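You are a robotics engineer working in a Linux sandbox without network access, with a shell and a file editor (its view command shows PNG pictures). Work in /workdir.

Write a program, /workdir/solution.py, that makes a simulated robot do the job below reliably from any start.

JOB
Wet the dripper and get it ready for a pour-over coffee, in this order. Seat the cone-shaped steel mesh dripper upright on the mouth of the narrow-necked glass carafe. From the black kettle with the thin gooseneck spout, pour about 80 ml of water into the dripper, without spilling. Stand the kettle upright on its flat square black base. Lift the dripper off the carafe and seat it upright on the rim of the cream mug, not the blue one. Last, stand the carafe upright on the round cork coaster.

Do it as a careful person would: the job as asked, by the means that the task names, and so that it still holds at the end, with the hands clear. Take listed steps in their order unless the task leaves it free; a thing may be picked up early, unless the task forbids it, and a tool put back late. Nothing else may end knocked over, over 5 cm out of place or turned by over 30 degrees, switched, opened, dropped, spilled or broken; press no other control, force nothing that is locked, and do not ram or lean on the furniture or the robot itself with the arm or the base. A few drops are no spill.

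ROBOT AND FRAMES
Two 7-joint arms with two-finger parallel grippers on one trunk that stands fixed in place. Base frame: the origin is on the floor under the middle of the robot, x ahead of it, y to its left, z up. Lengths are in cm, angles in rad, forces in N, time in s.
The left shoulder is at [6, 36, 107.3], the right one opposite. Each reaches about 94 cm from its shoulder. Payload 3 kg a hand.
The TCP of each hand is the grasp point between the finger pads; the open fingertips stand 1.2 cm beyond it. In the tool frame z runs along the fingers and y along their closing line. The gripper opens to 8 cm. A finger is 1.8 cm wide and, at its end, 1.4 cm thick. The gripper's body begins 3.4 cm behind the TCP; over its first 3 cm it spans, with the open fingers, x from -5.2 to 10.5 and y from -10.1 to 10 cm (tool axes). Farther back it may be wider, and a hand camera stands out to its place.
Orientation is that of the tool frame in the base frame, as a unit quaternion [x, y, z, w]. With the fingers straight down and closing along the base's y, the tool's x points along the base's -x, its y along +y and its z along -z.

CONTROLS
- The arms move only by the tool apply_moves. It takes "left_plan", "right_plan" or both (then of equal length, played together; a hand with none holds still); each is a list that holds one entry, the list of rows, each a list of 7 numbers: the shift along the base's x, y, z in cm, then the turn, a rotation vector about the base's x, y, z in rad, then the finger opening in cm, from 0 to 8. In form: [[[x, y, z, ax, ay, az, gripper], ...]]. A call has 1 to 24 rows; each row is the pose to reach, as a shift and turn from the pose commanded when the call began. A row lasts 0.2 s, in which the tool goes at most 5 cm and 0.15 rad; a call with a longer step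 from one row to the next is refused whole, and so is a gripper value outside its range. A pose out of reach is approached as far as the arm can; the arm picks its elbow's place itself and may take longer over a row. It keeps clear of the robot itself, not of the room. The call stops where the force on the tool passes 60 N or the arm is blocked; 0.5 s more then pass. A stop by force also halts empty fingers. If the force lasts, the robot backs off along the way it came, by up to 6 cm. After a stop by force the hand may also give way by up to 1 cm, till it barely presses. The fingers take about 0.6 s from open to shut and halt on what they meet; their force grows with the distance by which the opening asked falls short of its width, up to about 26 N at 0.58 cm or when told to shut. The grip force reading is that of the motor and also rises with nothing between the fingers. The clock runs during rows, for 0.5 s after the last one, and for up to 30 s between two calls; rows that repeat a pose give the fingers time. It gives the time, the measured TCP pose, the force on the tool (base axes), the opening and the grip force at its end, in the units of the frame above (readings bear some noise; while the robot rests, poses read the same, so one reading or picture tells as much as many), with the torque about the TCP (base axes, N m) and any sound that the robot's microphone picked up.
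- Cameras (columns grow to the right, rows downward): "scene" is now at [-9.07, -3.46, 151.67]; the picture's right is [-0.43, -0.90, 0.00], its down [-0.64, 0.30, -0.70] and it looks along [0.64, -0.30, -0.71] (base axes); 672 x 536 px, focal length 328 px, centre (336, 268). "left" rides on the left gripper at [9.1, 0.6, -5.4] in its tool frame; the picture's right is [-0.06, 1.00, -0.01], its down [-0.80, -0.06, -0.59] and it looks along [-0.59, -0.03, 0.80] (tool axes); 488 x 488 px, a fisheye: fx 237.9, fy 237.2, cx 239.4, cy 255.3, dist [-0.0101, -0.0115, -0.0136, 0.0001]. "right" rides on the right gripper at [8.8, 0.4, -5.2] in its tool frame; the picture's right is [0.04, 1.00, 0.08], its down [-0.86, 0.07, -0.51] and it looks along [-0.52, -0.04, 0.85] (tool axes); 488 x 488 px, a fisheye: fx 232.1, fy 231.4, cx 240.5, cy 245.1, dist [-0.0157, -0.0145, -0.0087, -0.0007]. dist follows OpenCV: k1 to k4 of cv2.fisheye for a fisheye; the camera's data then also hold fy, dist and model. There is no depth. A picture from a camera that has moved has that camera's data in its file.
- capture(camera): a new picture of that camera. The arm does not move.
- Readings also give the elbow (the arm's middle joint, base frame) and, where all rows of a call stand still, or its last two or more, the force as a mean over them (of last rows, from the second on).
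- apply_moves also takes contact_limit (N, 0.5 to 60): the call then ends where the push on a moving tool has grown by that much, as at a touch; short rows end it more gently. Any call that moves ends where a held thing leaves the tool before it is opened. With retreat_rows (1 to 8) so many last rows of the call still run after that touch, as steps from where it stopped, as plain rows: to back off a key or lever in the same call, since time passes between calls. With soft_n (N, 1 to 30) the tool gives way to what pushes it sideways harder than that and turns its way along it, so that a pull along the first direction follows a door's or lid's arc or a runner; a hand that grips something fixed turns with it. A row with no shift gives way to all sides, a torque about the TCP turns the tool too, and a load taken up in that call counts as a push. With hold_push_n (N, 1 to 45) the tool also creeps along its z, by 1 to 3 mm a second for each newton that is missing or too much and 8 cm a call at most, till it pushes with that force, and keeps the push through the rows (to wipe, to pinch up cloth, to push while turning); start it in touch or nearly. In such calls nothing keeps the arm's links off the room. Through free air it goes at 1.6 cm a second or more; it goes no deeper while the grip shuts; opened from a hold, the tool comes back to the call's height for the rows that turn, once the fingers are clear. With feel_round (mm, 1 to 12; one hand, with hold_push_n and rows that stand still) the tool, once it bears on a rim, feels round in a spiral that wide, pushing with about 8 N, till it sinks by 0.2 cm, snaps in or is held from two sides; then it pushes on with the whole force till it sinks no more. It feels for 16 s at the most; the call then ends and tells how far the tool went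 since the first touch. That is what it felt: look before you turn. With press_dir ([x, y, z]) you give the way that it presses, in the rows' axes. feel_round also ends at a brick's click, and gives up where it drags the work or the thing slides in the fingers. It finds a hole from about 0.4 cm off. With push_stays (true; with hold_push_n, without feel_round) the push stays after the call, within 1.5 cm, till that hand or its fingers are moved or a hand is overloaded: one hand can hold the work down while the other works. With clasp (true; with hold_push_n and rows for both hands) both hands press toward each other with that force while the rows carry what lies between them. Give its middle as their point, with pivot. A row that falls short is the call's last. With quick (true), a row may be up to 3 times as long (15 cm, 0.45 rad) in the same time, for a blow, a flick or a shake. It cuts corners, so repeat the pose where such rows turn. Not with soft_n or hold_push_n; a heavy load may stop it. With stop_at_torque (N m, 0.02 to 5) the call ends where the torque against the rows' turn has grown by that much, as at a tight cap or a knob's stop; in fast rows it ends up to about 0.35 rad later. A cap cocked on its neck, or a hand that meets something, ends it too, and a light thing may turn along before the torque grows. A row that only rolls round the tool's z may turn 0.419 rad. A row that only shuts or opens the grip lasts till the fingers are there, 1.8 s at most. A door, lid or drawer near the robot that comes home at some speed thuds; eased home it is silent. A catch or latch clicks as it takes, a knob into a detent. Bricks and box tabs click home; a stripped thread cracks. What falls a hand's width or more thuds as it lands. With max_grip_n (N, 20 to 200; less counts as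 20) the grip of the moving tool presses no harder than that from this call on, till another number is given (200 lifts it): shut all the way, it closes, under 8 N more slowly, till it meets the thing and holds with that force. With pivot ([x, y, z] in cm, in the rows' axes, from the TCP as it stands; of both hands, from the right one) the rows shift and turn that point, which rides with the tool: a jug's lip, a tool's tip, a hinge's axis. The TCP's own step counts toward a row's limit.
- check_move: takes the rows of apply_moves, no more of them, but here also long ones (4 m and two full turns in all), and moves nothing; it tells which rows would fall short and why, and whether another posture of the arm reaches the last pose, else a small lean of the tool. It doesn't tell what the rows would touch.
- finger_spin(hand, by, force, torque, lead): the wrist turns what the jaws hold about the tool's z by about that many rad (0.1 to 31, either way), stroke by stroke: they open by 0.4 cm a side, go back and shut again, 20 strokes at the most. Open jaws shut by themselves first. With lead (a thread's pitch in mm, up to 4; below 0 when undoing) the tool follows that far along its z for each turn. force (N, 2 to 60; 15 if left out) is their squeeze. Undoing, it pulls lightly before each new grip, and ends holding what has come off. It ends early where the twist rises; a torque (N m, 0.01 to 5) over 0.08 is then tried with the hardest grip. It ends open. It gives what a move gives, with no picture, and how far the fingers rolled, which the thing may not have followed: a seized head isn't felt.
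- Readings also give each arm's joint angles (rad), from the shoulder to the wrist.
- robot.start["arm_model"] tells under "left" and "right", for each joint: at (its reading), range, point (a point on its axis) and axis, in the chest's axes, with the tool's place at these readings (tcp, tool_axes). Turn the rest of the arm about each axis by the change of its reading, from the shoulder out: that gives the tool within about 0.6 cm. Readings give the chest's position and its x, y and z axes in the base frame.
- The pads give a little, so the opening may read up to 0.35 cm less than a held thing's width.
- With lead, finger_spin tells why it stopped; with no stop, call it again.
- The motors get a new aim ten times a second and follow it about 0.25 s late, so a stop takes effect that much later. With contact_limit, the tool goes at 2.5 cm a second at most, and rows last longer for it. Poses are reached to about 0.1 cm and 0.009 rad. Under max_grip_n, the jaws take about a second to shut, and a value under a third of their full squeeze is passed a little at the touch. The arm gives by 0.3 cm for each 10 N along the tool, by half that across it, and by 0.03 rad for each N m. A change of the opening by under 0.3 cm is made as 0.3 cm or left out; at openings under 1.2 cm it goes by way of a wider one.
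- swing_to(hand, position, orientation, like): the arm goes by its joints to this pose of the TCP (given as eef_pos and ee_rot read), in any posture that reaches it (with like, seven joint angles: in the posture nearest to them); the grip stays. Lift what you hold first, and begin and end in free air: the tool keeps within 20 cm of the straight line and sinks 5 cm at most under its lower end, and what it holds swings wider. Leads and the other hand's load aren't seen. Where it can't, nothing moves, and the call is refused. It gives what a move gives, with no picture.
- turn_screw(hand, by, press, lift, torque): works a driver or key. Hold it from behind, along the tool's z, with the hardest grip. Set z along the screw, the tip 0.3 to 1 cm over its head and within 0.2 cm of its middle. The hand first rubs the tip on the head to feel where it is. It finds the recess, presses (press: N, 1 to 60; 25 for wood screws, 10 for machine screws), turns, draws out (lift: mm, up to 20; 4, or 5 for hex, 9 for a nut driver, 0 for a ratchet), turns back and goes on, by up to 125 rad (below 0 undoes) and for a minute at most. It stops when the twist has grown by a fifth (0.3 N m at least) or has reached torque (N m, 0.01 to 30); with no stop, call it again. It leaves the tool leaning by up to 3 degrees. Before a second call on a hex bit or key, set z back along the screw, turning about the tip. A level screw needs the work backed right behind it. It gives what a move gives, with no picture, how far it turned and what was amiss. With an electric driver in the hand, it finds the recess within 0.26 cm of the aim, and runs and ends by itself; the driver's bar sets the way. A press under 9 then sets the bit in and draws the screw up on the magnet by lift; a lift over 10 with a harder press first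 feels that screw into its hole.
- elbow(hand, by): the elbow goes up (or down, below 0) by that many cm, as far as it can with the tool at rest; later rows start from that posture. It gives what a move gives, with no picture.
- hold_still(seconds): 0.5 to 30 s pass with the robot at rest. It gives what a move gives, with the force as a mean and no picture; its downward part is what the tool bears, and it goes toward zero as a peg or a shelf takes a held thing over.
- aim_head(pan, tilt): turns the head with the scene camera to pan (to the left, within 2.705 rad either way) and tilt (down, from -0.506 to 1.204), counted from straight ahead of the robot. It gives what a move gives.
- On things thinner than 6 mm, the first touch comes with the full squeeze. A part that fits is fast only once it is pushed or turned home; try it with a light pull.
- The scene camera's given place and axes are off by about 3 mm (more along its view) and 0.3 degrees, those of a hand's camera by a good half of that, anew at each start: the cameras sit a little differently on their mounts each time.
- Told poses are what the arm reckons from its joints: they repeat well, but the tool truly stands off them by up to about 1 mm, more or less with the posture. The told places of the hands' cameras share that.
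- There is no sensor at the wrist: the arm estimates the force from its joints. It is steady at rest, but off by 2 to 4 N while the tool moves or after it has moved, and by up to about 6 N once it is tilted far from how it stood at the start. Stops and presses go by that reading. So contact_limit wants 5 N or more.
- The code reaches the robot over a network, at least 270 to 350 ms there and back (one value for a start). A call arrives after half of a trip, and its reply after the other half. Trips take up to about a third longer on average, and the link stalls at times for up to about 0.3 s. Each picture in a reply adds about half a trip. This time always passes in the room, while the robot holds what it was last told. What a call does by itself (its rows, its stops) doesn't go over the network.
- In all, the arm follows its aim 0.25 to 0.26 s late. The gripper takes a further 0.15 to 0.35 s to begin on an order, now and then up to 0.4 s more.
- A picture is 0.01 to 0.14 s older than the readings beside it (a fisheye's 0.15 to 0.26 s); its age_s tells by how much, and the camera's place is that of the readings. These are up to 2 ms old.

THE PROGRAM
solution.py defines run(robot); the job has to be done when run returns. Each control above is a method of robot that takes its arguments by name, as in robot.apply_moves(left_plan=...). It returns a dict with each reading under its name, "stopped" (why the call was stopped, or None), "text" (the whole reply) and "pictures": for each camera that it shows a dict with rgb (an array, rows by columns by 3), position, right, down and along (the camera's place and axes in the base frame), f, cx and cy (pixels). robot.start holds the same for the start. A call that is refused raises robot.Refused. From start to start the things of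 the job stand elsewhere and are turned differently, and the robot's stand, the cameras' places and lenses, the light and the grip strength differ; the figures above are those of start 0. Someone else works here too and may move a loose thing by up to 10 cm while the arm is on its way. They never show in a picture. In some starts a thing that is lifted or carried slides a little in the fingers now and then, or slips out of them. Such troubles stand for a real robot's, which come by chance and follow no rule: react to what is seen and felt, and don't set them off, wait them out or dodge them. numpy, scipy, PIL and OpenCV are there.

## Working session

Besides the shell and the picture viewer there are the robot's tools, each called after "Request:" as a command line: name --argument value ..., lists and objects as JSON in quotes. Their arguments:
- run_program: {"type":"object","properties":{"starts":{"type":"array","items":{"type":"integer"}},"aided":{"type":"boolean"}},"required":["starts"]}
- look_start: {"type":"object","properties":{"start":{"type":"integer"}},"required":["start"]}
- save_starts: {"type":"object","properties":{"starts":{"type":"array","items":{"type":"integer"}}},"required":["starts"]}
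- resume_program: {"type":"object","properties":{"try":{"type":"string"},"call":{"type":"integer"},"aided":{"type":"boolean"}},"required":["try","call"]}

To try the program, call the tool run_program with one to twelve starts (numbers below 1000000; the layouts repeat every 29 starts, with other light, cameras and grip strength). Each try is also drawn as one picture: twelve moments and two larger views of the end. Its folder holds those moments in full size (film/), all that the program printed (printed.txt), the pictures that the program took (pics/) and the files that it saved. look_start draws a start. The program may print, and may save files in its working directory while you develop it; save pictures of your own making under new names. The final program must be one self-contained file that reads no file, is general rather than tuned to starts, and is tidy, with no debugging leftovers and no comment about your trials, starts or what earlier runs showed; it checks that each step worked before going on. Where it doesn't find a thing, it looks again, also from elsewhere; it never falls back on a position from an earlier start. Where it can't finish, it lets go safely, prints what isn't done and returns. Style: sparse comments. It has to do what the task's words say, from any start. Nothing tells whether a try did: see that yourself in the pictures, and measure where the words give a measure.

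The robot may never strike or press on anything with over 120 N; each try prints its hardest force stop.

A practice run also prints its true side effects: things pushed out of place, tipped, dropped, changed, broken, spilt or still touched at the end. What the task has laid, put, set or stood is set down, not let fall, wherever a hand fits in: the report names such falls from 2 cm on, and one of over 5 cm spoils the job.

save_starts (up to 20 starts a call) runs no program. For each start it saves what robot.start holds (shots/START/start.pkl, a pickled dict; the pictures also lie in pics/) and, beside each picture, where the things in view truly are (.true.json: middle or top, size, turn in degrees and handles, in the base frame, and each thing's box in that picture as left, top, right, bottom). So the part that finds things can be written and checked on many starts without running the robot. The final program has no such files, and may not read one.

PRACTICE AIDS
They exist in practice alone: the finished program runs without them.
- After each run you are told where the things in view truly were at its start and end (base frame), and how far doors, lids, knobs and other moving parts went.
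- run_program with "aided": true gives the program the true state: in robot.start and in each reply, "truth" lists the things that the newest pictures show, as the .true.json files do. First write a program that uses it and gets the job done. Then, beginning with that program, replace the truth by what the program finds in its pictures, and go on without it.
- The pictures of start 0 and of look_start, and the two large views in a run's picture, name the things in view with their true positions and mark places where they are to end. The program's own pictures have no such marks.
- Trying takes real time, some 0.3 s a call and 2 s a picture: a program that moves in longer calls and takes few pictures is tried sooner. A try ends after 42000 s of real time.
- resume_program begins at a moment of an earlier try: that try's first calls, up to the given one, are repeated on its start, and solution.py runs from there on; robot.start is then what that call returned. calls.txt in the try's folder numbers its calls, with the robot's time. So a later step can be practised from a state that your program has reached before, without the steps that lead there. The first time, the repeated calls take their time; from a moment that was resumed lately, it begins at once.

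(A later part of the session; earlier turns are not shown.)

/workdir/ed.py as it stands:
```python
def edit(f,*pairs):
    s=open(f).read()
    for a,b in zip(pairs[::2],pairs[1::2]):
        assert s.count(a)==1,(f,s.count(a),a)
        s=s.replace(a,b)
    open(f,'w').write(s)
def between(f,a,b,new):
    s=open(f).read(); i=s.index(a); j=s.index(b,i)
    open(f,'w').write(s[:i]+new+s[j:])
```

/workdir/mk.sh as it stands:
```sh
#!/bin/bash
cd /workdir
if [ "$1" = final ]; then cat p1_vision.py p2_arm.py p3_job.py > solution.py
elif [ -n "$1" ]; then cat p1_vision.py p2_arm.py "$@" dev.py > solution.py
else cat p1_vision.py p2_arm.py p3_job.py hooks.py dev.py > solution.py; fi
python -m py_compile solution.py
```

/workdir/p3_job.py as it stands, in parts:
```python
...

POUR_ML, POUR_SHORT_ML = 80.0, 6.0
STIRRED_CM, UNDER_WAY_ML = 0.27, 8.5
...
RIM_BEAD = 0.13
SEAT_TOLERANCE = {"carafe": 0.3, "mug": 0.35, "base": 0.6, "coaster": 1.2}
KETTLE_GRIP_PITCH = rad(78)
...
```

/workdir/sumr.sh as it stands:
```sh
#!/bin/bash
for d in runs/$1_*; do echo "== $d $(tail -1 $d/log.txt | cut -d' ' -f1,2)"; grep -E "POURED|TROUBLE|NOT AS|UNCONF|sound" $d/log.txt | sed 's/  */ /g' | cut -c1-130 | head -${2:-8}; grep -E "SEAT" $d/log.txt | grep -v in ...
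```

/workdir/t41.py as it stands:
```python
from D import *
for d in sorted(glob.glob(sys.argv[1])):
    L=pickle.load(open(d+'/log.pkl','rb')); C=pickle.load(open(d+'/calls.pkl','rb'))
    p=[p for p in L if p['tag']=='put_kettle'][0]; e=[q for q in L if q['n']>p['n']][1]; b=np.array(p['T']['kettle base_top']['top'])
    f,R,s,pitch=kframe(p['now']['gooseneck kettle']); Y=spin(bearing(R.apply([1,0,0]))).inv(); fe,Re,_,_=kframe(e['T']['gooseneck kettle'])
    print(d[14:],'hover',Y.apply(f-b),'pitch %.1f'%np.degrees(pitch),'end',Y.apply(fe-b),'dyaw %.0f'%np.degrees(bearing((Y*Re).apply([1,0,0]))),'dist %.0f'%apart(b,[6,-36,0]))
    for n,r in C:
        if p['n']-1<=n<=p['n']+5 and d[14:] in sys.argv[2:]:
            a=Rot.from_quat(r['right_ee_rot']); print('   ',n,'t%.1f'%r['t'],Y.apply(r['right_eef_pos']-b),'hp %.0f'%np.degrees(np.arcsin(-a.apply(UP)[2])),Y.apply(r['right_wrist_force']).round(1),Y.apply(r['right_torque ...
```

Request:
run_program --starts '[122,124,140,144,145,146,147,148]' --aided true

```text
start 122: the program ran to its end; ended at 580 s after 368 calls; force stops 0; side effects: none; picture: runs/021_start122/film.png
truly, at the start (base frame, cm): mesh coffee dripper middle [44.7, -6.4, 78.7], turned 3.0 degrees; carafe mouth top [53.7, -35.3, 92.2], turned -86.0 degrees; gooseneck kettle middle [59.9, -61.7, 82.3], turned -143.0 degrees; kettle base top [82.5, -64.4, 77.7], turned -92.0 degrees; cream mug rim top [53.0, -19.8, 84.6], turned -7.0 degrees; glass carafe middle [53.7, -35.3, 83.7], turned -86.0 degrees; coaster top [42.6, -27.1, 75.7], turned -25.0 degrees; press lever middle [70.4, -12.8, 99.8], turned to -0.0 degrees (shut 0.0, open 110.0); kettle lid middle [58.8, -62.6, 90.6], turned -143.0 degrees; coffee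 leveller middle [43.4, -57.3, 77.3], turned -92.0 degrees; press piston middle [74.0, -6.5, 92.3], slid to -0.0 (shut -0.1, open 8.6); coffee tamper middle [46.5, -52.4, 77.7], turned -92.0 degrees; brew cylinder middle [73.8, -6.8, 90.9], turned -119.0 degrees; tamping mat middle [45.0, -51.2, 75.3], turned -102.0 degrees; long spoon middle [45.4, -45.2, 75.8], turned -52.0 degrees; used tissue middle [39.0, -66.7, 76.0], its own corners [[45.8, -67.3, 75.5], [39.1, -61.8, 76.0], [32.4, -65.7, 75.2], [38.9, -71.2, 76.4]], 70% lying open
truly, at the end (base frame, cm): mesh coffee dripper middle [53.7, -18.6, 88.2], turned 64.0 degrees; carafe mouth top [42.4, -27.3, 92.8], turned -96.0 degrees; gooseneck kettle middle [83.8, -64.7, 84.8], turned 175.0 degrees; kettle base top [82.5, -64.4, 77.7], turned -92.0 degrees; cream mug rim top [52.9, -19.8, 84.6], turned -7.0 degrees; glass carafe middle [42.4, -27.3, 84.3], turned -96.0 degrees; coaster top [42.6, -27.1, 75.7], turned -25.0 degrees; press lever middle [70.4, -12.8, 99.8], turned to -0.0 degrees (shut 0.0, open 110.0)
truly, parts that move: press lever turns from 0 (shut) to 110 (open) degrees: -0 at the start, -0 to -0 on the way, -0 at the end; press piston slides from -1 (shut) to 86 (open) mm: -0 at the start, -0 to -0 on the way, -0 at the end; zip slider slides from 0 (shut) to 232 (open) mm: 0 at the start, 0 to 0 on the way, 0 at the end; temperature dial turns from 0 (shut) to 240 (open) degrees: 180 at the start, 180 to 180 on the way, 180 at the end; grinder knob turns from 0 (shut) to 60 (open) degrees: 0 at the start, 0 to 0 on the way, 0 at the end; kettle switch turns from 0 (shut) to 14 (open) degrees: 0 at the start, 0 to 0 on the way, 0 at the end; case lid turns from 0 (shut) to 105 (open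) degrees: -0 at the start, -0 to -0 on the way, -0 at the end
Trying to seat the dripper on the carafe: the dripper is no longer where it was.
Poured about 79 ml.
Done.

start 124: the program ran to its end; ended at 416 s after 270 calls; force stops 0; side effects: none; picture: runs/021_start124/film.png
truly, at the start (base frame, cm): mesh coffee dripper middle [41.3, 7.8, 76.5], turned -10.0 degrees; carafe mouth top [47.2, -38.2, 89.7], turned -112.0 degrees; gooseneck kettle middle [53.9, -63.6, 80.0], turned -145.0 degrees; kettle base top [74.9, -67.5, 75.4], turned -93.0 degrees; cream mug rim top [40.8, -9.9, 82.3], turned -65.0 degrees; glass carafe middle [47.2, -38.2, 81.4], turned -112.0 degrees; coaster top [36.0, -28.6, 73.6], turned -75.0 degrees; press lever middle [63.9, -16.5, 97.2], turned to -0.0 degrees (shut 0.0, open 110.0); press piston middle [67.5, -10.4, 89.8], slid to -0.0 (shut -0.1, open 8.5); brew cylinder middle [67.3, -10.7, 88.5], turned -120.0 degrees; kettle lid middle [52.7, -64.4, 88.2], turned -145.0 degrees; filter basket middle [66.8, -8.2, 84.4], turned 111.0 degrees; mug middle [39.5, -11.1, 77.6], turned -135.0 degrees; lever espresso press middle [65.3, -14.3, 86.5], turned -121.0 degrees; cream pot lid middle [54.4, -46.3, 76.7], turned -108.0 degrees; coffee tamper middle [39.6, -55.1, 75.5], turned -93.0 degrees
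truly, at the end (base frame, cm): mesh coffee dripper middle [40.1, -8.3, 85.8], turned 108.0 degrees; carafe mouth top [35.9, -28.6, 90.3], turned -112.0 degrees; gooseneck kettle middle [76.1, -67.8, 82.5], turned 170.0 degrees; kettle base top [74.9, -67.5, 75.5], turned -93.0 degrees; cream mug rim top [40.8, -9.9, 82.3], turned -65.0 degrees; glass carafe middle [35.9, -28.6, 82.0], turned -112.0 degrees; coaster top [36.0, -28.6, 73.6], turned -75.0 degrees; press lever middle [63.9, -16.5, 97.2], turned to -0.0 degrees (shut 0.0, open 110.0)
truly, parts that move: press lever turns from 0 (shut) to 110 (open) degrees: -0 at the start, -0 to -0 on the way, -0 at the end; press piston slides from -1 (shut) to 85 (open) mm: -0 at the start, -0 to -0 on the way, -0 at the end; mill crank turns from 0 (shut) to 360 (open) degrees: -0 at the start, -0 to -0 on the way, -0 at the end; zip slider slides from 0 (shut) to 228 (open) mm: 0 at the start, 0 to 0 on the way, 0 at the end; case lid turns from 0 (shut) to 105 (open) degrees: -0 at the start, -0 to -0 on the way, -0 at the end; temperature dial turns from 0 (shut) to 240 (open) degrees: 180 at the start, 180 to 180 on the way, 180 at the end; kettle switch turns from 0 (shut) to 14 (open) degrees: 0 at the start, 0 to 0 on the way, 0 at the end; kitchen scale tare button slides from 0 (shut) to 2 (open) mm: -0 at the start, -0 to -0 on the way, -0 at the end
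Poured about 83 ml.
Done.

start 140: the program ran to its end; ended at 460 s after 294 calls; force stops 0; side effects: none; picture: runs/021_start140/film.png
truly, at the start (base frame, cm): mesh coffee dripper middle [44.9, -2.8, 80.0], turned -2.0 degrees; carafe mouth top [49.4, -43.7, 93.8], turned -102.0 degrees; gooseneck kettle middle [53.2, -71.8, 83.7], turned -152.0 degrees; kettle base top [76.1, -75.6, 78.9], turned -96.0 degrees; cream mug rim top [49.5, -29.9, 86.1], turned -29.0 degrees; glass carafe middle [49.4, -43.7, 85.1], turned -102.0 degrees; coaster top [45.7, -17.3, 77.0], turned -45.0 degrees; kettle lid middle [51.9, -72.5, 92.2], turned -152.0 degrees; press lever middle [69.5, -18.6, 101.5], turned to -0.0 degrees (shut 0.0, open 110.0); coffee tamper middle [40.3, -60.7, 79.1], turned -96.0 degrees; coffee leveller middle [36.9, -65.0, 78.6], turned -96.0 degrees; long spoon middle [39.8, -53.2, 77.0], turned -56.0 degrees; tamping mat middle [39.0, -59.1, 76.5], turned -107.0 degrees; cream pot lid middle [59.0, -54.4, 80.3], turned -92.0 degrees; mug middle [49.2, -31.8, 81.2], turned -99.0 degrees; cream pot middle [59.0, -54.4, 78.4], turned -92.0 degrees
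truly, at the end (base frame, cm): mesh coffee dripper middle [49.8, -28.4, 89.7], turned 72.0 degrees; carafe mouth top [45.7, -17.5, 94.4], turned -74.0 degrees; gooseneck kettle middle [77.2, -76.0, 86.2], turned 166.0 degrees; kettle base top [76.1, -75.6, 78.9], turned -96.0 degrees; cream mug rim top [49.5, -29.9, 86.1], turned -29.0 degrees; glass carafe middle [45.7, -17.5, 85.7], turned -74.0 degrees; press lever middle [69.5, -18.6, 101.5], turned to -0.0 degrees (shut 0.0, open 110.0); mug middle [49.2, -31.8, 81.2], turned -99.0 degrees
truly, parts that move: press lever turns from 0 (shut) to 110 (open) degrees: -0 at the start, -0 to -0 on the way, -0 at the end; press piston slides from -1 (shut) to 88 (open) mm: -0 at the start, -0 to -0 on the way, -0 at the end; mill crank turns from 0 (shut) to 360 (open) degrees: -0 at the start, -0 to -0 on the way, -0 at the end; zip slider slides from 0 (shut) to 237 (open) mm: 0 at the start, 0 to 0 on the way, 0 at the end; temperature dial turns from 0 (shut) to 240 (open) degrees: 180 at the start, 180 to 180 on the way, 180 at the end; kettle switch turns from 0 (shut) to 14 (open) degrees: 0 at the start, 0 to 0 on the way, 0 at the end; grinder knob turns from 0 (shut) to 60 (open) degrees: 0 at the start, 0 to 0 on the way, 0 at the end; case lid turns from 0 (shut) to 105 (open) degrees: -0 at the start, -0 to -0 on the way, -0 at the end
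Poured about 88 ml.
Done.

start 144: the program ran to its end; ended at 458 s after 300 calls; force stops 0; side effects: none; picture: runs/021_start144/film.png
truly, at the start (base frame, cm): mesh coffee dripper middle [43.0, 9.4, 76.0], turned 147.0 degrees; carafe mouth top [51.1, -39.9, 89.1], turned -87.0 degrees; gooseneck kettle middle [58.1, -65.2, 79.4], turned -134.0 degrees; kettle base top [80.4, -68.8, 74.9], turned -91.0 degrees; cream mug rim top [54.3, -27.4, 81.7], turned -19.0 degrees; glass carafe middle [51.1, -39.9, 80.8], turned -87.0 degrees; coaster top [40.5, -31.2, 73.1], turned -78.0 degrees; press lever middle [68.3, -18.6, 96.5], turned to -0.0 degrees (shut 0.0, open 110.0); press piston middle [71.8, -12.4, 89.2], slid to -0.0 (shut -0.1, open 8.4); brew cylinder middle [71.6, -12.8, 87.9], turned -119.0 degrees; filter basket middle [70.9, -10.4, 83.8], turned 113.0 degrees; lever espresso press middle [69.6, -16.4, 85.8], turned -120.0 degrees; mug middle [67.1, 7.7, 77.1], turned -131.0 degrees; coaster middle [40.5, -31.2, 72.8], turned -78.0 degrees; mug middle [54.3, -29.3, 77.1], turned -89.0 degrees; cut glass bowl middle [70.8, -12.5, 76.3], turned -91.0 degrees
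truly, at the end (base frame, cm): mesh coffee dripper middle [53.6, -26.1, 85.2], turned 121.0 degrees; carafe mouth top [40.5, -31.3, 89.7], turned -117.0 degrees; gooseneck kettle middle [81.7, -69.2, 81.9], turned 171.0 degrees; cream mug rim top [54.3, -27.4, 81.7], turned -19.0 degrees; glass carafe middle [40.5, -31.3, 81.4], turned -117.0 degrees; coaster top [40.5, -31.2, 73.1], turned -78.0 degrees; press lever middle [68.3, -18.6, 96.5], turned to -0.0 degrees (shut 0.0, open 110.0)
truly, parts that move: press lever turns from 0 (shut) to 110 (open) degrees: -0 at the start, -0 to -0 on the way, -0 at the end; press piston slides from -1 (shut) to 84 (open) mm: -0 at the start, -0 to -0 on the way, -0 at the end; mill crank turns from 0 (shut) to 360 (open) degrees: -0 at the start, -0 to -0 on the way, -0 at the end; kitchen scale tare button slides from 0 (shut) to 2 (open) mm: -0 at the start, -0 to -0 on the way, -0 at the end; zip slider slides from 0 (shut) to 226 (open) mm: 0 at the start, 0 to 0 on the way, 0 at the end; temperature dial turns from 0 (shut) to 240 (open) degrees: 180 at the start, 180 to 180 on the way, 180 at the end; kettle switch turns from 0 (shut) to 14 (open) degrees: 0 at the start, 0 to 0 on the way, 0 at the end; grinder knob turns from 0 (shut) to 60 (open) degrees: 0 at the start, 0 to 0 on the way, 0 at the end
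Trying to seat the dripper on the carafe: the dripper is no longer where it was.
Poured about 83 ml.
Done.

start 145: the program ran to its end; ended at 438 s after 269 calls; force stops 0; side effects: none; picture: runs/021_start145/film.png
truly, at the start (base frame, cm): mesh coffee dripper middle [47.4, 3.0, 81.1], turned -109.0 degrees; carafe mouth top [57.2, -35.2, 95.0], turned -81.0 degrees; gooseneck kettle middle [64.9, -61.0, 84.8], turned -139.0 degrees; kettle base top [87.9, -62.9, 80.0], turned -88.0 degrees; cream mug rim top [53.7, -21.4, 87.2], turned 1.0 degrees; glass carafe middle [57.2, -35.2, 86.2], turned -81.0 degrees; coaster top [43.2, -25.3, 78.1], turned -94.0 degrees; press lever middle [72.6, -9.2, 102.8], turned to -0.0 degrees (shut 0.0, open 110.0); kettle lid middle [63.8, -61.9, 93.4], turned -139.0 degrees; coffee tamper middle [50.0, -53.5, 80.1], turned -88.0 degrees; press piston middle [75.7, -2.4, 95.1], slid to -0.0 (shut -0.1, open 8.9); coffee leveller middle [47.3, -58.1, 79.6], turned -88.0 degrees; brew cylinder middle [75.6, -2.8, 93.7], turned -114.0 degrees; long spoon middle [48.4, -46.0, 78.1], turned -48.0 degrees; tamping mat middle [48.4, -52.0, 77.6], turned -98.0 degrees; filter basket middle [74.7, -0.3, 89.4], turned 117.0 degrees
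truly, at the end (base frame, cm): mesh coffee dripper middle [52.7, -20.4, 90.9], turned 133.0 degrees; carafe mouth top [43.2, -25.5, 95.6], turned -112.0 degrees; gooseneck kettle middle [89.1, -63.0, 87.4], turned 177.0 degrees; kettle base top [87.9, -62.9, 80.0], turned -88.0 degrees; cream mug rim top [53.7, -21.4, 87.2], turned 1.0 degrees; glass carafe middle [43.2, -25.5, 86.9], turned -112.0 degrees; coaster top [43.2, -25.3, 78.1], turned -94.0 degrees; coffee tamper middle [50.0, -53.5, 80.1], turned -88.0 degrees; mug middle [54.4, -23.2, 82.3], turned -69.0 degrees; long spoon middle [48.4, -46.0, 78.1], turned -48.0 degrees; tamping mat middle [48.4, -52.0, 77.6], turned -98.0 degrees; coffee leveller middle [47.3, -58.1, 79.6], turned -88.0 degrees; coaster middle [43.2, -25.3, 77.8], turned -94.0 degrees
truly, parts that move: press lever turns from 0 (shut) to 110 (open) degrees: -0 at the start, -0 to -0 on the way, -0 at the end; press piston slides from -1 (shut) to 89 (open) mm: -0 at the start, -0 to -0 on the way, -0 at the end; temperature dial turns from 0 (shut) to 240 (open) degrees: 180 at the start, 180 to 180 on the way, 180 at the end; grinder knob turns from 0 (shut) to 60 (open) degrees: 0 at the start, 0 to 0 on the way, 0 at the end; kettle switch turns from 0 (shut) to 14 (open) degrees: 0 at the start, 0 to 0 on the way, 0 at the end; zip slider slides from 0 (shut) to 239 (open) mm: 0 at the start, 0 to 0 on the way, 0 at the end
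Poured about 79 ml.
Done.

start 146: the program ran to its end; ended at 424 s after 284 calls; force stops 0; side effects: none; picture: runs/021_start146/film.png
truly, at the start (base frame, cm): mesh coffee dripper middle [48.8, 8.6, 78.0], turned 88.0 degrees; carafe mouth top [59.8, -27.5, 91.2], turned -95.0 degrees; gooseneck kettle middle [67.9, -53.0, 81.5], turned -138.0 degrees; kettle base top [90.3, -52.9, 76.9], turned -85.0 degrees; cream mug rim top [56.4, -14.6, 83.8], turned -16.0 degrees; glass carafe middle [59.8, -27.5, 82.9], turned -95.0 degrees; coaster top [46.3, -17.9, 75.0], turned -102.0 degrees; press lever middle [73.8, -1.0, 98.7], turned to -0.0 degrees (shut 0.0, open 110.0); kettle lid middle [66.9, -53.9, 89.7], turned -138.0 degrees; press piston middle [77.0, 5.4, 91.3], slid to -0.0 (shut -0.1, open 8.5); brew cylinder middle [76.8, 5.0, 90.0], turned -117.0 degrees; mug middle [56.5, -16.5, 79.1], turned -86.0 degrees; filter basket middle [76.1, 7.5, 85.9], turned 115.0 degrees; coffee tamper middle [53.6, -45.0, 76.9], turned -85.0 degrees; coffee leveller middle [51.2, -50.1, 76.6], turned -85.0 degrees; tamping mat middle [52.1, -44.1, 74.6], turned -96.0 degrees
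truly, at the end (base frame, cm): mesh coffee dripper middle [56.3, -13.3, 87.3], turned 89.0 degrees; carafe mouth top [46.3, -18.0, 91.8], turned -125.0 degrees; gooseneck kettle middle [91.6, -53.0, 83.9], turned -176.0 degrees; kettle base top [90.3, -52.9, 76.9], turned -85.0 degrees; cream mug rim top [56.3, -14.6, 83.8], turned -16.0 degrees; glass carafe middle [46.3, -18.0, 83.4], turned -125.0 degrees; coaster top [46.3, -17.9, 75.0], turned -102.0 degrees
truly, parts that move: press lever turns from 0 (shut) to 110 (open) degrees: -0 at the start, -0 to -0 on the way, -0 at the end; press piston slides from -1 (shut) to 85 (open) mm: -0 at the start, -0 to -0 on the way, -0 at the end; grinder knob turns from 0 (shut) to 60 (open) degrees: 0 at the start, 0 to 0 on the way, 0 at the end; temperature dial turns from 0 (shut) to 240 (open) degrees: 180 at the start, 180 to 180 on the way, 180 at the end; kettle switch turns from 0 (shut) to 14 (open) degrees: 0 at the start, 0 to 0 on the way, 0 at the end; zip slider slides from 0 (shut) to 228 (open) mm: 0 at the start, 0 to 0 on the way, 0 at the end
Poured about 82 ml.
Done.

start 147: the program ran to its end; ended at 414 s after 264 calls; force stops 0; side effects: none; picture: runs/021_start147/film.png
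truly, at the start (base frame, cm): mesh coffee dripper middle [36.4, 18.1, 76.2], turned -117.0 degrees; carafe mouth top [51.7, -27.1, 89.3], turned -91.0 degrees; gooseneck kettle middle [60.9, -52.0, 79.7], turned -140.0 degrees; kettle base top [83.0, -51.6, 75.2], turned -85.0 degrees; cream mug rim top [51.8, -12.9, 82.0], turned -8.0 degrees; glass carafe middle [51.7, -27.1, 81.1], turned -91.0 degrees; coaster top [38.1, -7.9, 73.3], turned -25.0 degrees; kettle lid middle [59.9, -52.9, 87.8], turned -140.0 degrees; press lever middle [65.6, -3.1, 96.7], turned to -0.0 degrees (shut 0.0, open 110.0); coffee tamper middle [46.8, -43.9, 75.0], turned -85.0 degrees; coffee leveller middle [44.4, -49.0, 74.9], turned -85.0 degrees; tamping mat middle [45.3, -43.0, 72.9], turned -95.0 degrees; long spoon middle [48.7, -36.1, 73.2], turned -30.0 degrees; press piston middle [68.4, 3.5, 89.4], slid to -0.0 (shut -0.1, open 8.4); cream pot lid middle [62.8, -27.6, 76.5], turned -121.0 degrees; coaster middle [38.1, -7.9, 73.0], turned -25.0 degrees
truly, at the end (base frame, cm): mesh coffee dripper middle [51.1, -11.7, 85.5], turned 120.0 degrees; carafe mouth top [38.2, -8.1, 89.9], turned -121.0 degrees; gooseneck kettle middle [84.6, -51.7, 82.1], turned -177.0 degrees; cream mug rim top [51.8, -12.9, 82.0], turned -8.0 degrees; glass carafe middle [38.2, -8.1, 81.6], turned -121.0 degrees
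truly, parts that move: press lever turns from 0 (shut) to 110 (open) degrees: -0 at the start, -0 to -0 on the way, -0 at the end; press piston slides from -1 (shut) to 84 (open) mm: -0 at the start, -0 to -0 on the way, -0 at the end; grinder knob turns from 0 (shut) to 60 (open) degrees: 0 at the start, 0 to 0 on the way, 0 at the end; temperature dial turns from 0 (shut) to 240 (open) degrees: 180 at the start, 180 to 180 on the way, 180 at the end; zip slider slides from 0 (shut) to 226 (open) mm: 0 at the start, 0 to 0 on the way, 0 at the end; kitchen scale tare button slides from 0 (shut) to 2 (open) mm: -0 at the start, -0 to -0 on the way, -0 at the end; kettle switch turns from 0 (shut) to 14 (open) degrees: 0 at the start, 0 to 0 on the way, 0 at the end; case lid turns from 0 (shut) to 105 (open) degrees: -0 at the start, -0 to -0 on the way, -0 at the end
Poured about 79 ml.
Done.

start 148: the program ran to its end; ended at 384 s after 258 calls; force stops 0; side effects: none; picture: runs/021_start148/film.png
truly, at the start (base frame, cm): mesh coffee dripper middle [37.5, 11.8, 80.1], turned 9.0 degrees; carafe mouth top [46.2, -30.2, 93.8], turned -96.0 degrees; gooseneck kettle middle [57.1, -55.5, 83.8], turned -136.0 degrees; kettle base top [79.8, -55.3, 79.1], turned -84.0 degrees; cream mug rim top [46.0, -14.0, 86.2], turned -25.0 degrees; glass carafe middle [46.2, -30.2, 85.2], turned -96.0 degrees; coaster top [34.8, -19.9, 77.1], turned -82.0 degrees; press lever middle [60.6, -5.1, 101.5], turned to -0.0 degrees (shut 0.0, open 110.0); press piston middle [63.3, 1.8, 93.9], slid to -0.0 (shut -0.1, open 8.7); brew cylinder middle [63.2, 1.4, 92.6], turned -112.0 degrees; filter basket middle [62.2, 3.8, 88.3], turned 120.0 degrees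; lever espresso press middle [61.6, -2.6, 90.4], turned -112.0 degrees; mug middle [45.8, -15.9, 81.3], turned -95.0 degrees; kettle lid middle [56.0, -56.5, 92.2], turned -136.0 degrees; cut glass bowl middle [62.4, 1.7, 80.5], turned -84.0 degrees; rubber cup pad middle [63.1, 1.0, 77.3], turned -112.0 degrees
truly, at the end (base frame, cm): mesh coffee dripper middle [46.0, -12.3, 89.8], turned 90.0 degrees; carafe mouth top [34.6, -19.8, 94.4], turned -107.0 degrees; gooseneck kettle middle [80.9, -55.4, 86.3], turned 180.0 degrees; cream mug rim top [46.0, -14.0, 86.2], turned -25.0 degrees; glass carafe middle [34.6, -19.8, 85.8], turned -107.0 degrees; coaster top [34.8, -19.9, 77.1], turned -82.0 degrees; coffee tamper middle [41.8, -47.9, 79.2], turned -84.0 degrees; long spoon middle [41.2, -38.0, 77.2], turned -55.0 degrees; cream pot lid middle [57.0, -30.0, 80.4], turned -68.0 degrees; press lever middle [60.6, -5.1, 101.5], turned to -0.0 degrees (shut 0.0, open 110.0); coffee leveller middle [39.4, -53.5, 78.6], turned -84.0 degrees; tamping mat middle [40.2, -47.2, 76.6], turned -94.0 degrees
truly, parts that move: press lever turns from 0 (shut) to 110 (open) degrees: -0 at the start, -0 to -0 on the way, -0 at the end; press piston slides from -1 (shut) to 87 (open) mm: -0 at the start, -0 to -0 on the way, -0 at the end; grinder knob turns from 0 (shut) to 60 (open) degrees: 0 at the start, 0 to 0 on the way, 0 at the end; mill crank turns from 0 (shut) to 360 (open) degrees: -0 at the start, -0 to -0 on the way, -0 at the end; zip slider slides from 0 (shut) to 236 (open) mm: 0 at the start, 0 to 0 on the way, 0 at the end; kettle switch turns from 0 (shut) to 14 (open) degrees: 0 at the start, 0 to 0 on the way, 0 at the end; temperature dial turns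 from 0 (shut) to 240 (open) degrees: 180 at the start, 180 to 180 on the way, 180 at the end; kitchen scale tare button slides from 0 (shut) to 2 (open) mm: -0 at the start, -0 to -0 on the way, -0 at the end
Poured about 78 ml.
Done.
```

```bash
cd /workdir; ./sumr.sh 021; python t41.py 'runs/021_*' 122 147
```

```text
== runs/021_start122 #366 576s
#34 75s UNCONFIRMED dripper [-8.73 -3.94 0.1 ] q1.00 [-8.49 -3.89 0.1 ] q0.08
#34 75s TROUBLE still_there the dripper is no longer where it was
#42 90s UNCONFIRMED dripper [-8.73 -3.94 0.1 ] q1.00 [-9.21 -3.74 0.1 ] q0.03
#248 370s POURED 79.36 [82. 79. 80. 79.] gauge 1.57 0.27 44.04
car:0.40 car:0.47 car:0.34 car:0.31 bas:0.12 mug:0.59 mug:0.40 coa:0.43 bas:0.13 mug:0.40 coa:0.41 
== runs/021_start124 #268 410s
#176 248s POURED 83.36 [85. 83. 83.] gauge 1.61 0.24 49.42
car:0.27 car:0.26 bas:0.01 mug:0.28 coa:0.19 bas:0.03 mug:0.28 coa:0.18 
== runs/021_start140 #292 456s
#48 98s NOT AS NOTED
#59 115s NOT AS NOTED
#183 264s POURED 73.72 [73. 74. 74.] gauge 1.48 0.28 42.07
#200 284s POURED 88.12 [89. 88. 88.] gauge 1.48 0.28 42.07
car:0.12 car:0.14 bas:0.20 mug:0.20 coa:0.26 bas:0.21 mug:0.18 coa:0.23 
== runs/021_start144 #298 454s
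#34 74s UNCONFIRMED dripper [-6.04 6.22 0.08] q1.00 [-5.91 5.8 0.08] q0.16
#34 74s TROUBLE still_there the dripper is no longer where it was
#42 91s UNCONFIRMED dripper [-6.04 6.22 0.08] q1.00 [-5.66 6.1 0.08] q0.01
#206 285s POURED 82.53 [84. 82. 83.] gauge 1.88 0.16 45.02
car:0.13 car:0.15 bas:0.20 mug:0.14 coa:0.21 bas:0.14 mug:0.15 coa:0.19 
== runs/021_start145 #267 431s
#175 261s POURED 78.63 [79. 79. 78.] gauge 1.95 0.24 42.26
car:0.14 car:0.16 bas:0.27 mug:0.26 coa:0.18 bas:0.15 mug:0.28 coa:0.19 
== runs/021_start146 #282 419s
#191 262s POURED 82.44 [84. 82. 82.] gauge 1.49 0.26 46.44
car:0.18 car:0.18 bas:0.20 mug:0.29 coa:0.07 bas:0.20 mug:0.25 coa:0.11 
== runs/021_start147 #262 409s
#168 244s POURED 78.94 [81. 80. 78. 79.] gauge 1.82 0.30 34.17
car:0.14 car:0.18 bas:0.15 mug:0.16 coa:0.24 bas:0.10 mug:0.18 coa:0.24 
== runs/021_start148 #256 380s
#164 222s POURED 78.33 [79. 78. 78.] gauge 1.89 0.26 37.03
car:0.11 car:0.10 bas:0.32 mug:0.12 coa:0.21 bas:0.30 mug:0.11 coa:0.21 
122 hover [-0.09 -0.39 10.01] pitch -1.0 end [-0.01 -0.18 -0.07] dyaw 0 dist 82
    257 t394.7 [-8.02 -0.39 21.26] hp 64 [ -2.   -1.4 -11.8] [0.2  0.63 0.  ] [-0.74  0.52  0.38  1.76 -0.09  0.46 -0.28]
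    259 t397.8 [-7.53 -0.23 14.31] hp 63 [ -0.4  -1.2 -10.7] [0.05 0.71 0.09] [-0.71  0.64  0.34  1.76 -0.1   0.32 -0.28]
    260 t399.5 [-7.92 -0.16 13.13] hp 63 [-1.6 -0.6 -9.8] [0.1  0.73 0.09] [-0.71  0.65  0.35  1.77 -0.1   0.31 -0.29]
    261 t401.3 [-7.83 -0.36 11.65] hp 64 [ -1.2  -1.1 -10.5] [0.13 0.76 0.02] [-0.69  0.68  0.32  1.76 -0.12  0.3  -0.28]
    262 t402.7 [-7.88 -0.24 11.28] hp 63 [-1.4 -1.5 -4.3] [0.12 0.71 0.09] [-0.69  0.68  0.32  1.77 -0.11  0.28 -0.28]
    263 t405.4 [-8.13 -0.21 10.99] hp 78 [-1.1 -1.4  3.3] [ 0.19 -0.04  0.07] [-0.63  0.72  0.28  1.58 -0.18  0.67 -0.21]
124 hover [-0.11 -0.21 10.33] pitch -1.4 end [-0.09 -0.07  0.05] dyaw -0 dist 76
140 hover [-0.03 -0.09 10.18] pitch -0.7 end [-0.24 -0.12 -0.  ] dyaw 0 dist 81
144 hover [ 0.19 -0.19 10.  ] pitch -1.4 end [ 0.02 -0.18  0.03] dyaw -1 dist 81
145 hover [ 0.12 -0.22 10.28] pitch -1.6 end [-0.21 -0.05  0.02] dyaw 1 dist 86
146 hover [-0.14 -0.16 10.03] pitch -0.1 end [-0.09 -0.18 -0.06] dyaw 0 dist 86
147 hover [ 0.23 -0.1   9.89] pitch -0.5 end [ 0.21 -0.19 -0.09] dyaw -1 dist 79
    176 t266.5 [-7.29 -0.11 21.06] hp 61 [ -0.1   0.9 -11.6] [-0.2   0.65 -0.12] [-0.37  0.46  0.15  1.9   0.25  0.32 -0.53]
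    178 t269.7 [-6.74 -0.1  13.99] hp 61 [  1.7  -0.  -12.5] [-0.11  0.73 -0.09] [-0.38  0.61  0.17  1.87  0.27  0.19 -0.57]
    179 t271.3 [-7.09 -0.03 12.89] hp 61 [  0.4   0.8 -11.2] [-0.04  0.73 -0.11] [-0.4   0.62  0.2   1.88  0.28  0.17 -0.59]
    180 t273.9 [-7.2  -0.13 11.32] hp 61 [ -0.1  -0.5 -11.3] [ 0.04  0.73 -0.12] [-0.4   0.65  0.2   1.88  0.28  0.14 -0.6 ]
    181 t275.4 [-7.14 -0.03 11.09] hp 61 [ 1.2 -0.5  1.9] [ 0.35  0.62 -0.18] [-0.39  0.66  0.19  1.88  0.28  0.13 -0.59]
    182 t278.4 [-7.35 -0.06 10.7 ] hp 78 [-5.7  3.3 11.6] [-0.19  0.25 -0.05] [-0.22  0.68 -0.02  1.7   0.14  0.56 -0.4 ]
148 hover [-0.04 -0.11 10.09] pitch -1.1 end [-0.31 -0.1  -0.08] dyaw -0 dist 76
```

```bash
cd /workdir && grep -E "SEAT|held dripper|sight|survey" runs/021_start122/log.txt | sed 's/  */ /g' | cut -c1-220; grep -E "water|POURED" runs/021_start140/log.txt | cut -c1-400; grep -E "NOT AS|sight|held dr" runs/021_start140/log.txt | head -12| sed 's/  */ /g' | cut -c1-200
```

```text
#27 57s survey 75.23 dri [ 0.18 -0.25 0.1 ] q0.88 [0.97 0.97] car [-0.14 -0.16 -0.05] q0.64 [0.97 0.96] mug [-0.16 -0.24 0.1 ] q0.80 [0.96 0.96] coa [-0.13 -0.25 0.16] q0.95 [0.97 1. ] ket [-0.16 -0.22 0.02] q0.65 [0.97 
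#31 70s SEAT dripper carafe inf true [-10.74 28.81]
#42 90s SEAT dripper carafe inf true [-1.94 32.51]
#49 104s held dripper [-0.06 -0.13 -0.07] [1.1 0.5 0.5] 0.91 shift 0.29 err [ 0.3 -0.06 -0.13] fit [ 0.37 -0.2 0.08] 3
#49 104s held dripper [ 0.01 -0.1 -0.04] [ 1.3 -0. -0.1] 0.89 shift 0.28 err [ 0.3 -0.06 -0.13] fit [ 0.37 -0.17 0.07] 3
#54 114s sight carafe [-0.13 0.03 -0.05] q0.85
#55 114s held dripper [-0.07 -0.19 0.41] [-0.4 1.2 -1.7] 0.81 shift 0.44 err [-0.07 0.28 0.02] fit [ 0.25 0.35 -0.34] 2
#55 114s held dripper [-0.11 -0.19 0.41] [-0.5 1.5 -1.1] 0.75 shift 0.44 err [-0.07 0.28 0.02] fit [ 0.26 0.33 -0.34] 2
#59 122s held dripper [-0.12 -0.2 0.4 ] [-0.5 1.2 -1.7] 0.85 shift 0.43 err [-0.08 0.25 -0.04] fit [ 0.24 0.37 -0.4 ] 1
#59 122s held dripper [-0.16 -0.19 0.41] [-0.5 1.4 -1.4] 0.86 shift 0.44 err [-0.08 0.25 -0.04] fit [ 0.25 0.37 -0.4 ] 1
#68 140s SEAT dripper carafe 0.40 true [ 0.13 -0.27]
#75 153s held dripper [ 0.41 -0.01 -0.31] [ 1.5 -0.7 -2. ] 0.80 shift 0.48 err [ 0.18 0.32 -0.21] fit [0.05 0.11 0.2 ] 2
#75 153s held dripper [-0.06 -0.12 0.08] [-0.5 1.3 -1. ] 0.79 shift 0.14 err [ 0.18 0.32 -0.21] fit [ 0.29 0.34 -0.32] 2
#80 162s sight carafe [-0.12 0.02 -0.05] q0.90
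#81 162s held dripper [-0.13 -0.06 0.03] [-0.3 2.2 0.2] 0.71 shift 0.17 err [ 0.15 0.33 -0.28] fit [ 0.23 0.26 -0.35] 1
#81 162s held dripper [-0.02 -0.07 0.01] [-0.4 1.5 -0.8] 0.69 shift 0.16 err [ 0.15 0.33 -0.28] fit [ 0.19 0.27 -0.34] 1
#85 170s held dripper [ 0.53 -0.03 -0.4 ] [ 0.9 -1.5 -2.5] 0.80 shift 0.52 err [ 0.2 0.32 -0.25] fit [-0.02 0.07 0.2 ] 2
#85 170s held dripper [-0.05 -0.09 0.07] [-0.4 1.4 -1.4] 0.79 shift 0.14 err [ 0.2 0.32 -0.25] fit [ 0.28 0.33 -0.35] 2
#94 188s SEAT dripper carafe 0.47 true [-0.27 -0.37]
#101 202s held dripper [-0.07 -0.11 0.06] [-0.6 1.3 -1.7] 0.79 shift 0.10 err [ 0.15 0.32 -0.19] fit [ 0.22 0.4 -0.3 ] 2
#101 202s held dripper [-0.09 -0.02 0.27] [ 0.3 -0.1 -1.1] 0.77 shift 0.30 err [ 0.15 0.32 -0.19] fit [ 0.27 0.48 -0.41] 2
#106 210s sight carafe [-0.12 0.02 -0.05] q0.87
#107 210s held dripper [-0.03 -0.1 0.27] [-0.5 -0.8 -1.3] 0.67 shift 0.32 err [ 0.13 0.17 -0.16] fit [ 0.29 0.34 -0.38] 1
#107 210s held dripper [-0.1 -0.16 0.1 ] [-0.9 1.3 -1.1] 0.71 shift 0.14 err [ 0.13 0.17 -0.16] fit [ 0.27 0.23 -0.3 ] 1
#111 217s held dripper [-0.15 -0.12 0.09] [-0.7 1.5 -1.2] 0.80 shift 0.11 err [ 0.15 0.27 -0.21] fit [ 0.26 0.36 -0.34] 1
#111 217s held dripper [-0.08 -0.12 0.09] [-0.7 1.2 -1.8] 0.83 shift 0.11 err [ 0.15 0.27 -0.21] fit [ 0.24 0.36 -0.35] 1
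#120 234s SEAT dripper carafe 0.34 true [-0.27 -0.27]
#124 238s SEAT dripper carafe 0.31 true [-0.27 -0.27]
#270 415s SEAT kettle base 0.12 true [-0.05 -0.18]
#275 422s SEAT dripper mug inf true [ 0.43 -15.77]
#282 436s held dripper [-0.04 -0.08 -0.3 ] [1.4 2.4 2.6] 0.79 shift 0.54 err [ 0.11 0.48 -0.25] fit [0.2 0.16 0.17] 3
#282 436s held dripper [-0.03 -0.19 0.04] [-0.7 1.9 -1. ] 0.81 shift 0.23 err [ 0.11 0.48 -0.25] fit [ 0.27 0.41 -0.32] 3
#287 444s sight mug [-0.13 -0.07 0.1 ] q1.00
#288 444s held dripper [ 0.04 -0.26 0.07] [-2. 1. -0.9] 0.74 shift 0.19 err [ 0.13 0.4 -0.16] fit [ 0.29 0.33 -0.32] 1
#288 444s held dripper [ 0.03 -0.27 0.07] [-2. 1.1 -0.6] 0.73 shift 0.20 err [ 0.13 0.4 -0.16] fit [ 0.3 0.32 -0.31] 1
#292 452s held dripper [-0.06 -0.26 0.07] [-1.4 1.2 -1.2] 0.78 shift 0.14 err [ 0.1 0.48 -0.23] fit [ 0.28 0.52 -0.35] 0
#292 452s held dripper [-0.02 -0.25 0.07] [-1.3 1. -1.7] 0.80 shift 0.15 err [ 0.1 0.48 -0.23] fit [ 0.26 0.52 -0.35] 0
#301 468s SEAT dripper mug 0.59 true [-0.04 -0.58]
#308 482s held dripper [-0.11 -0.18 0.19] [-0.9 0.5 -1. ] 0.74 shift 0.23 err [ 0.03 0.19 -0.09] fit [ 0.21 0.33 -0.28] 2
#308 482s held dripper [-0.06 -0.17 0.18] [-0.9 0.3 -1.4] 0.75 shift 0.21 err [ 0.03 0.19 -0.09] fit [ 0.18 0.32 -0.28] 2
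#313 490s sight mug [-0.03 -0.03 0.1 ] q0.95
#314 490s held dripper [-0.07 -0.15 0.2 ] [-0.5 1.3 -0.3] 0.76 shift 0.24 err [-0.01 0.16 -0.07] fit [ 0.2 0.14 -0.25] 1
#314 490s held dripper [-0.12 -0.16 0.23] [-0.7 0.6 -0.8] 0.75 shift 0.26 err [-0.01 0.16 -0.07] fit [ 0.2 0.28 -0.28] 1
#318 498s held dripper [-0.1 -0.16 0.18] [-1. 0.2 -1.3] 0.75 shift 0.22 err [ 0.04 0.21 -0.19] fit [ 0.19 0.37 -0.37] 1
#318 498s held dripper [-0.09 -0.17 0.17] [-1. 0.1 -1.3] 0.79 shift 0.22 err [ 0.04 0.21 -0.19] fit [ 0.19 0.37 -0.37] 1
#327 515s SEAT dripper mug 0.40 true [ 0.03 -0.37]
#331 520s SEAT carafe coaster inf true [11.1 -8.2]
#346 542s sight coaster [-0.13 -0.07 0.16] q0.97
#354 557s SEAT carafe coaster 0.43 true [-0.2 -0.2]
#358 563s SEAT kettle base 0.13 true [-0.05 -0.18]
#362 570s SEAT dripper mug 0.40 true [ 0.03 -0.37]
#366 576s SEAT carafe coaster 0.41 true [-0.2 -0.2]
#177 255s water 31.70 0 -0 -0 0 1 -0 1 1 0 2 2 1 1 1 2 1 1 1 1 -0 15 18 22 23 25 27 32 33 37 40 42 42 45 48 48 51 49 50 55 58 60 68 69 68 70 75 75 80 80 83 83 84
#183 264s POURED 73.72 [73. 74. 74.] gauge 1.48 0.28 42.07
#194 274s water 31.70 73 74 84 86 87 87 95
#200 284s POURED 88.12 [89. 88. 88.] gauge 1.48 0.28 42.07
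#38 80s held dripper [-0.08 0.01 -0.23] [ 0.9 1. -0.1] 0.92 shift 0.27 err [ 0.18 -0.14 -0.17] fit [ 0.15 -0.09 0.1 ] 3
#38 80s held dripper [-0. 0.04 -0.16] [ 1.2 -0.1 -0. ] 0.86 shift 0.22 err [ 0.18 -0.14 -0.17] fit [ 0.16 -0.09 0.08] 3
#43 91s sight carafe [ 0.02 0.01 -0.14] q0.97
#44 91s held dripper [-0.27 -0.04 0.09] [-0.7 1.1 -2.5] 0.77 shift 0.20 err [ 0.23 0.06 -0.16] fit [ 0.17 0.39 -0.35] 1
#44 91s held dripper [-0.2 -0. 0.21] [-0.4 -0.7 -1.2] 0.68 shift 0.39 err [ 0.23 0.06 -0.16] fit [ 0.22 0.4 -0.37] 1
#48 98s held dripper [-0.25 -0.07 0.08] [-0.8 1.3 -2.2] 0.81 shift 0.15 err [ 0.17 0. -0.2 ] fit [ 0.15 0.28 -0.36] 1
#48 98s held dripper [-0.2 -0.01 0.2 ] [-0.2 0.2 -2.1] 0.73 shift 0.30 err [ 0.17 0. -0.2 ] fit [ 0.16 0.33 -0.42] 1
#48 98s NOT AS NOTED
#54 108s sight carafe [ 0.05 -0.01 -0.14] q0.99
#55 108s held dripper [-0.27 -0.05 0.08] [-0.8 1.6 -1.6] 0.77 shift 0.13 err [ 0.2 0.03 -0.21] fit [ 0.19 0.27 -0.38] 1
#55 108s held dripper [-0.15 -0.01 0.23] [-0.3 -0.6 -0.9] 0.72 shift 0.34 err [ 0.2 0.03 -0.21] fit [ 0.24 0.3 -0.43] 1
#59 115s held dripper [-0.3 -0.08 0.06] [-0.8 1.3 -2. ] 0.84 shift 0.17 err [ 0.21 0.02 -0.17] fit [ 0.19 0.33 -0.31] 1
```

View /workdir/runs/021_start122/film.png

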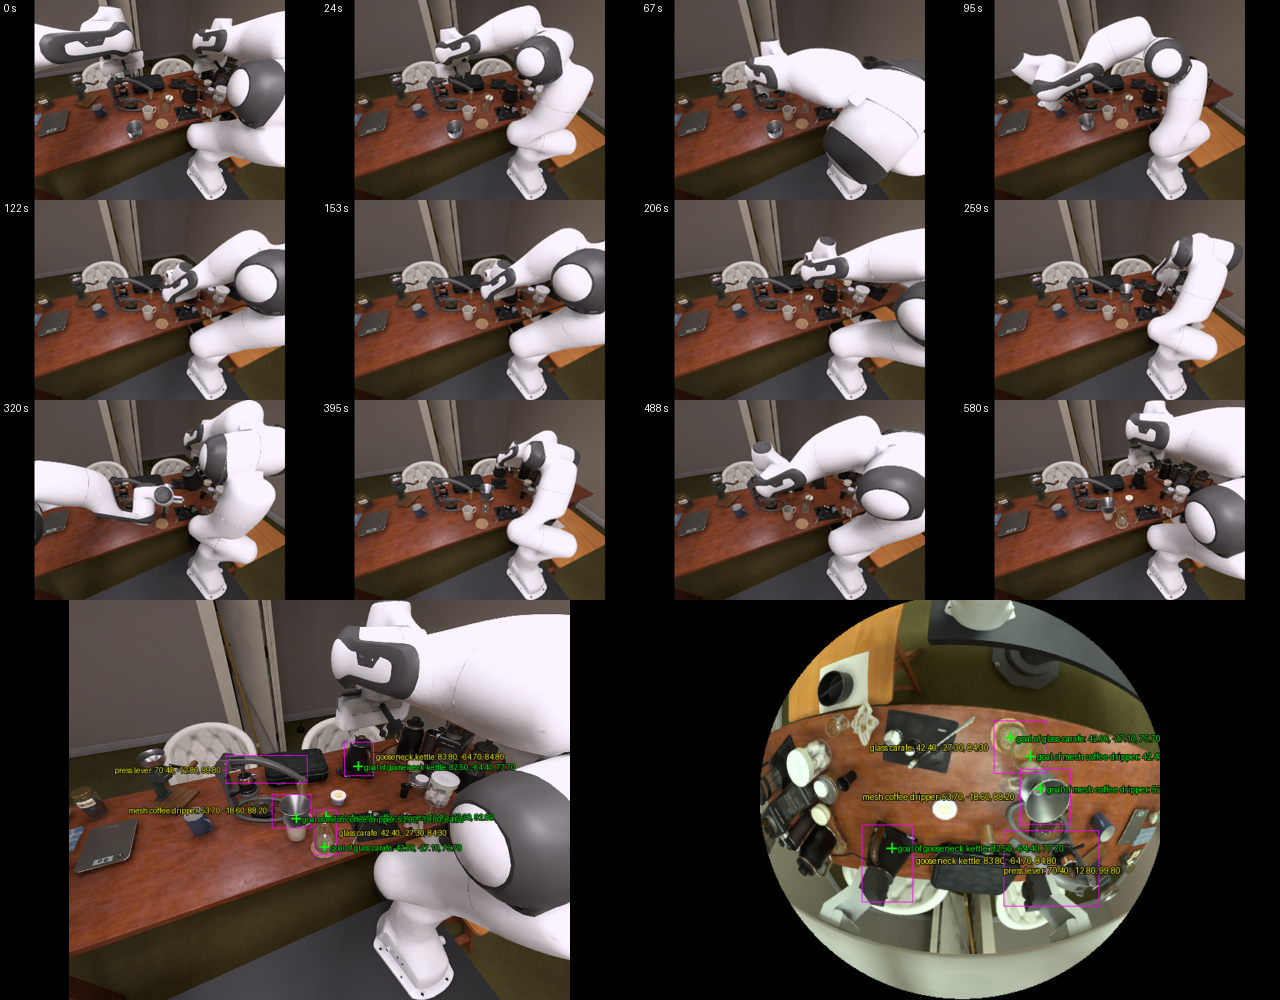

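```bash
cd /workdir && python - <<'E'
from ed import *
edit('p3_job.py','POUR_ML, POUR_SHORT_ML = 80.0, 6.0','POUR_ML, POUR_SHORT_ML = 80.0, 7.5',
 'SEAT_TOLERANCE = {"carafe": 0.3, "mug": 0.35,','SEAT_TOLERANCE = {"carafe": 0.45, "mug": 0.45,')
E
./mk.sh final; awk 'length>120 {print FILENAME": "FNR": "length": "$0}' p1_vision.py p2_arm.py p3_job.py; python -m pyflakes solution.py 2>&1 | head; grep -n "#" solution.py | grep -v "# ----"; sed -n 318,328p p3_job.py
```

```text
p1_vision.py: 286: 121:             return np.r_[np.sign(miss) * soft * np.sqrt(np.log1p((miss / soft) ** 2)), (params + change - start) / slack]
p2_arm.py: 32: 127:     fingers = [(x, side * (opening / 2 + out), z) for x in (-1, 1) for side in (-1, 1) for out, z in ((1.4, 1.2), (2.7, -1.5))]
p3_job.py: 229: 122:             return (5 * crowding(points, [thing for thing in later if thing is not seat], 3) + far_reach(points, seat.top)
p3_job.py: 347: 124:         hand.move(*self.hold.hand_for(at_height(kettle.foot, self.table + CARRY_CLEAR["kettle"]), spin(kettle.yaw)), step=1)
p3_job.py: 441: 128:             if stands_as_noted(view, self.things["dripper"]) and Gauge([view], self.things["carafe"], self.poured).contrast > 8:
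p3_job.py: 554: 126:         body = np.concatenate([circle(z * UP, r, n=16)[0] for r, z in ((4.1, 0), (4.1, 5), (4.0, 9), (2.8, 13))]) * hold.scale
p3_job.py: 560: 125:         detours = sorted(level_grid(around((a + b) / 2, 14), low, 2).reshape(-1, 3), key=lambda p: apart(p, a) + apart(p, b))
python3.13: No module named pyflakes
17:# The outline by which a thing is known: rough radius and height (cm), its kind of edge, the share that must show.
27:# Kinds of edge: least width in pixels, width in cm, and the colour in which a line stands out.
34:# Profiles as (distance from the axis, height over the foot); they are scaled to the ring that is found.
43:# Upright cylinders that enclose a thing: distance from its axis, radius, bottom, top.
197:    # Flat things that lie on the table raise the best match a little.
790:# Heights over the table at which the hand, or the foot of what it carries, passes over the clutter.
1084:            # The last stretch comes in from the robot's side, clear of what may overhang the far side.
1155:        # It comes in from the spout's side, clear of the dial on the base's near corner.

    def bears_kettle(self):
        loads = []
        for shift in (0.4, -0.2, 0.4, -0.2):
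            self.hand.try_move(self.hand.pos + shift * UP)
            loads.append(-self.hand.force[2])
        return np.mean(loads) > 4

    def take_kettle(self):
        """Shuts the fingers under the handle's top bar, so that the kettle hangs caged against the palm."""
        hand, kettle = self.hand, self.locate("kettle")
```

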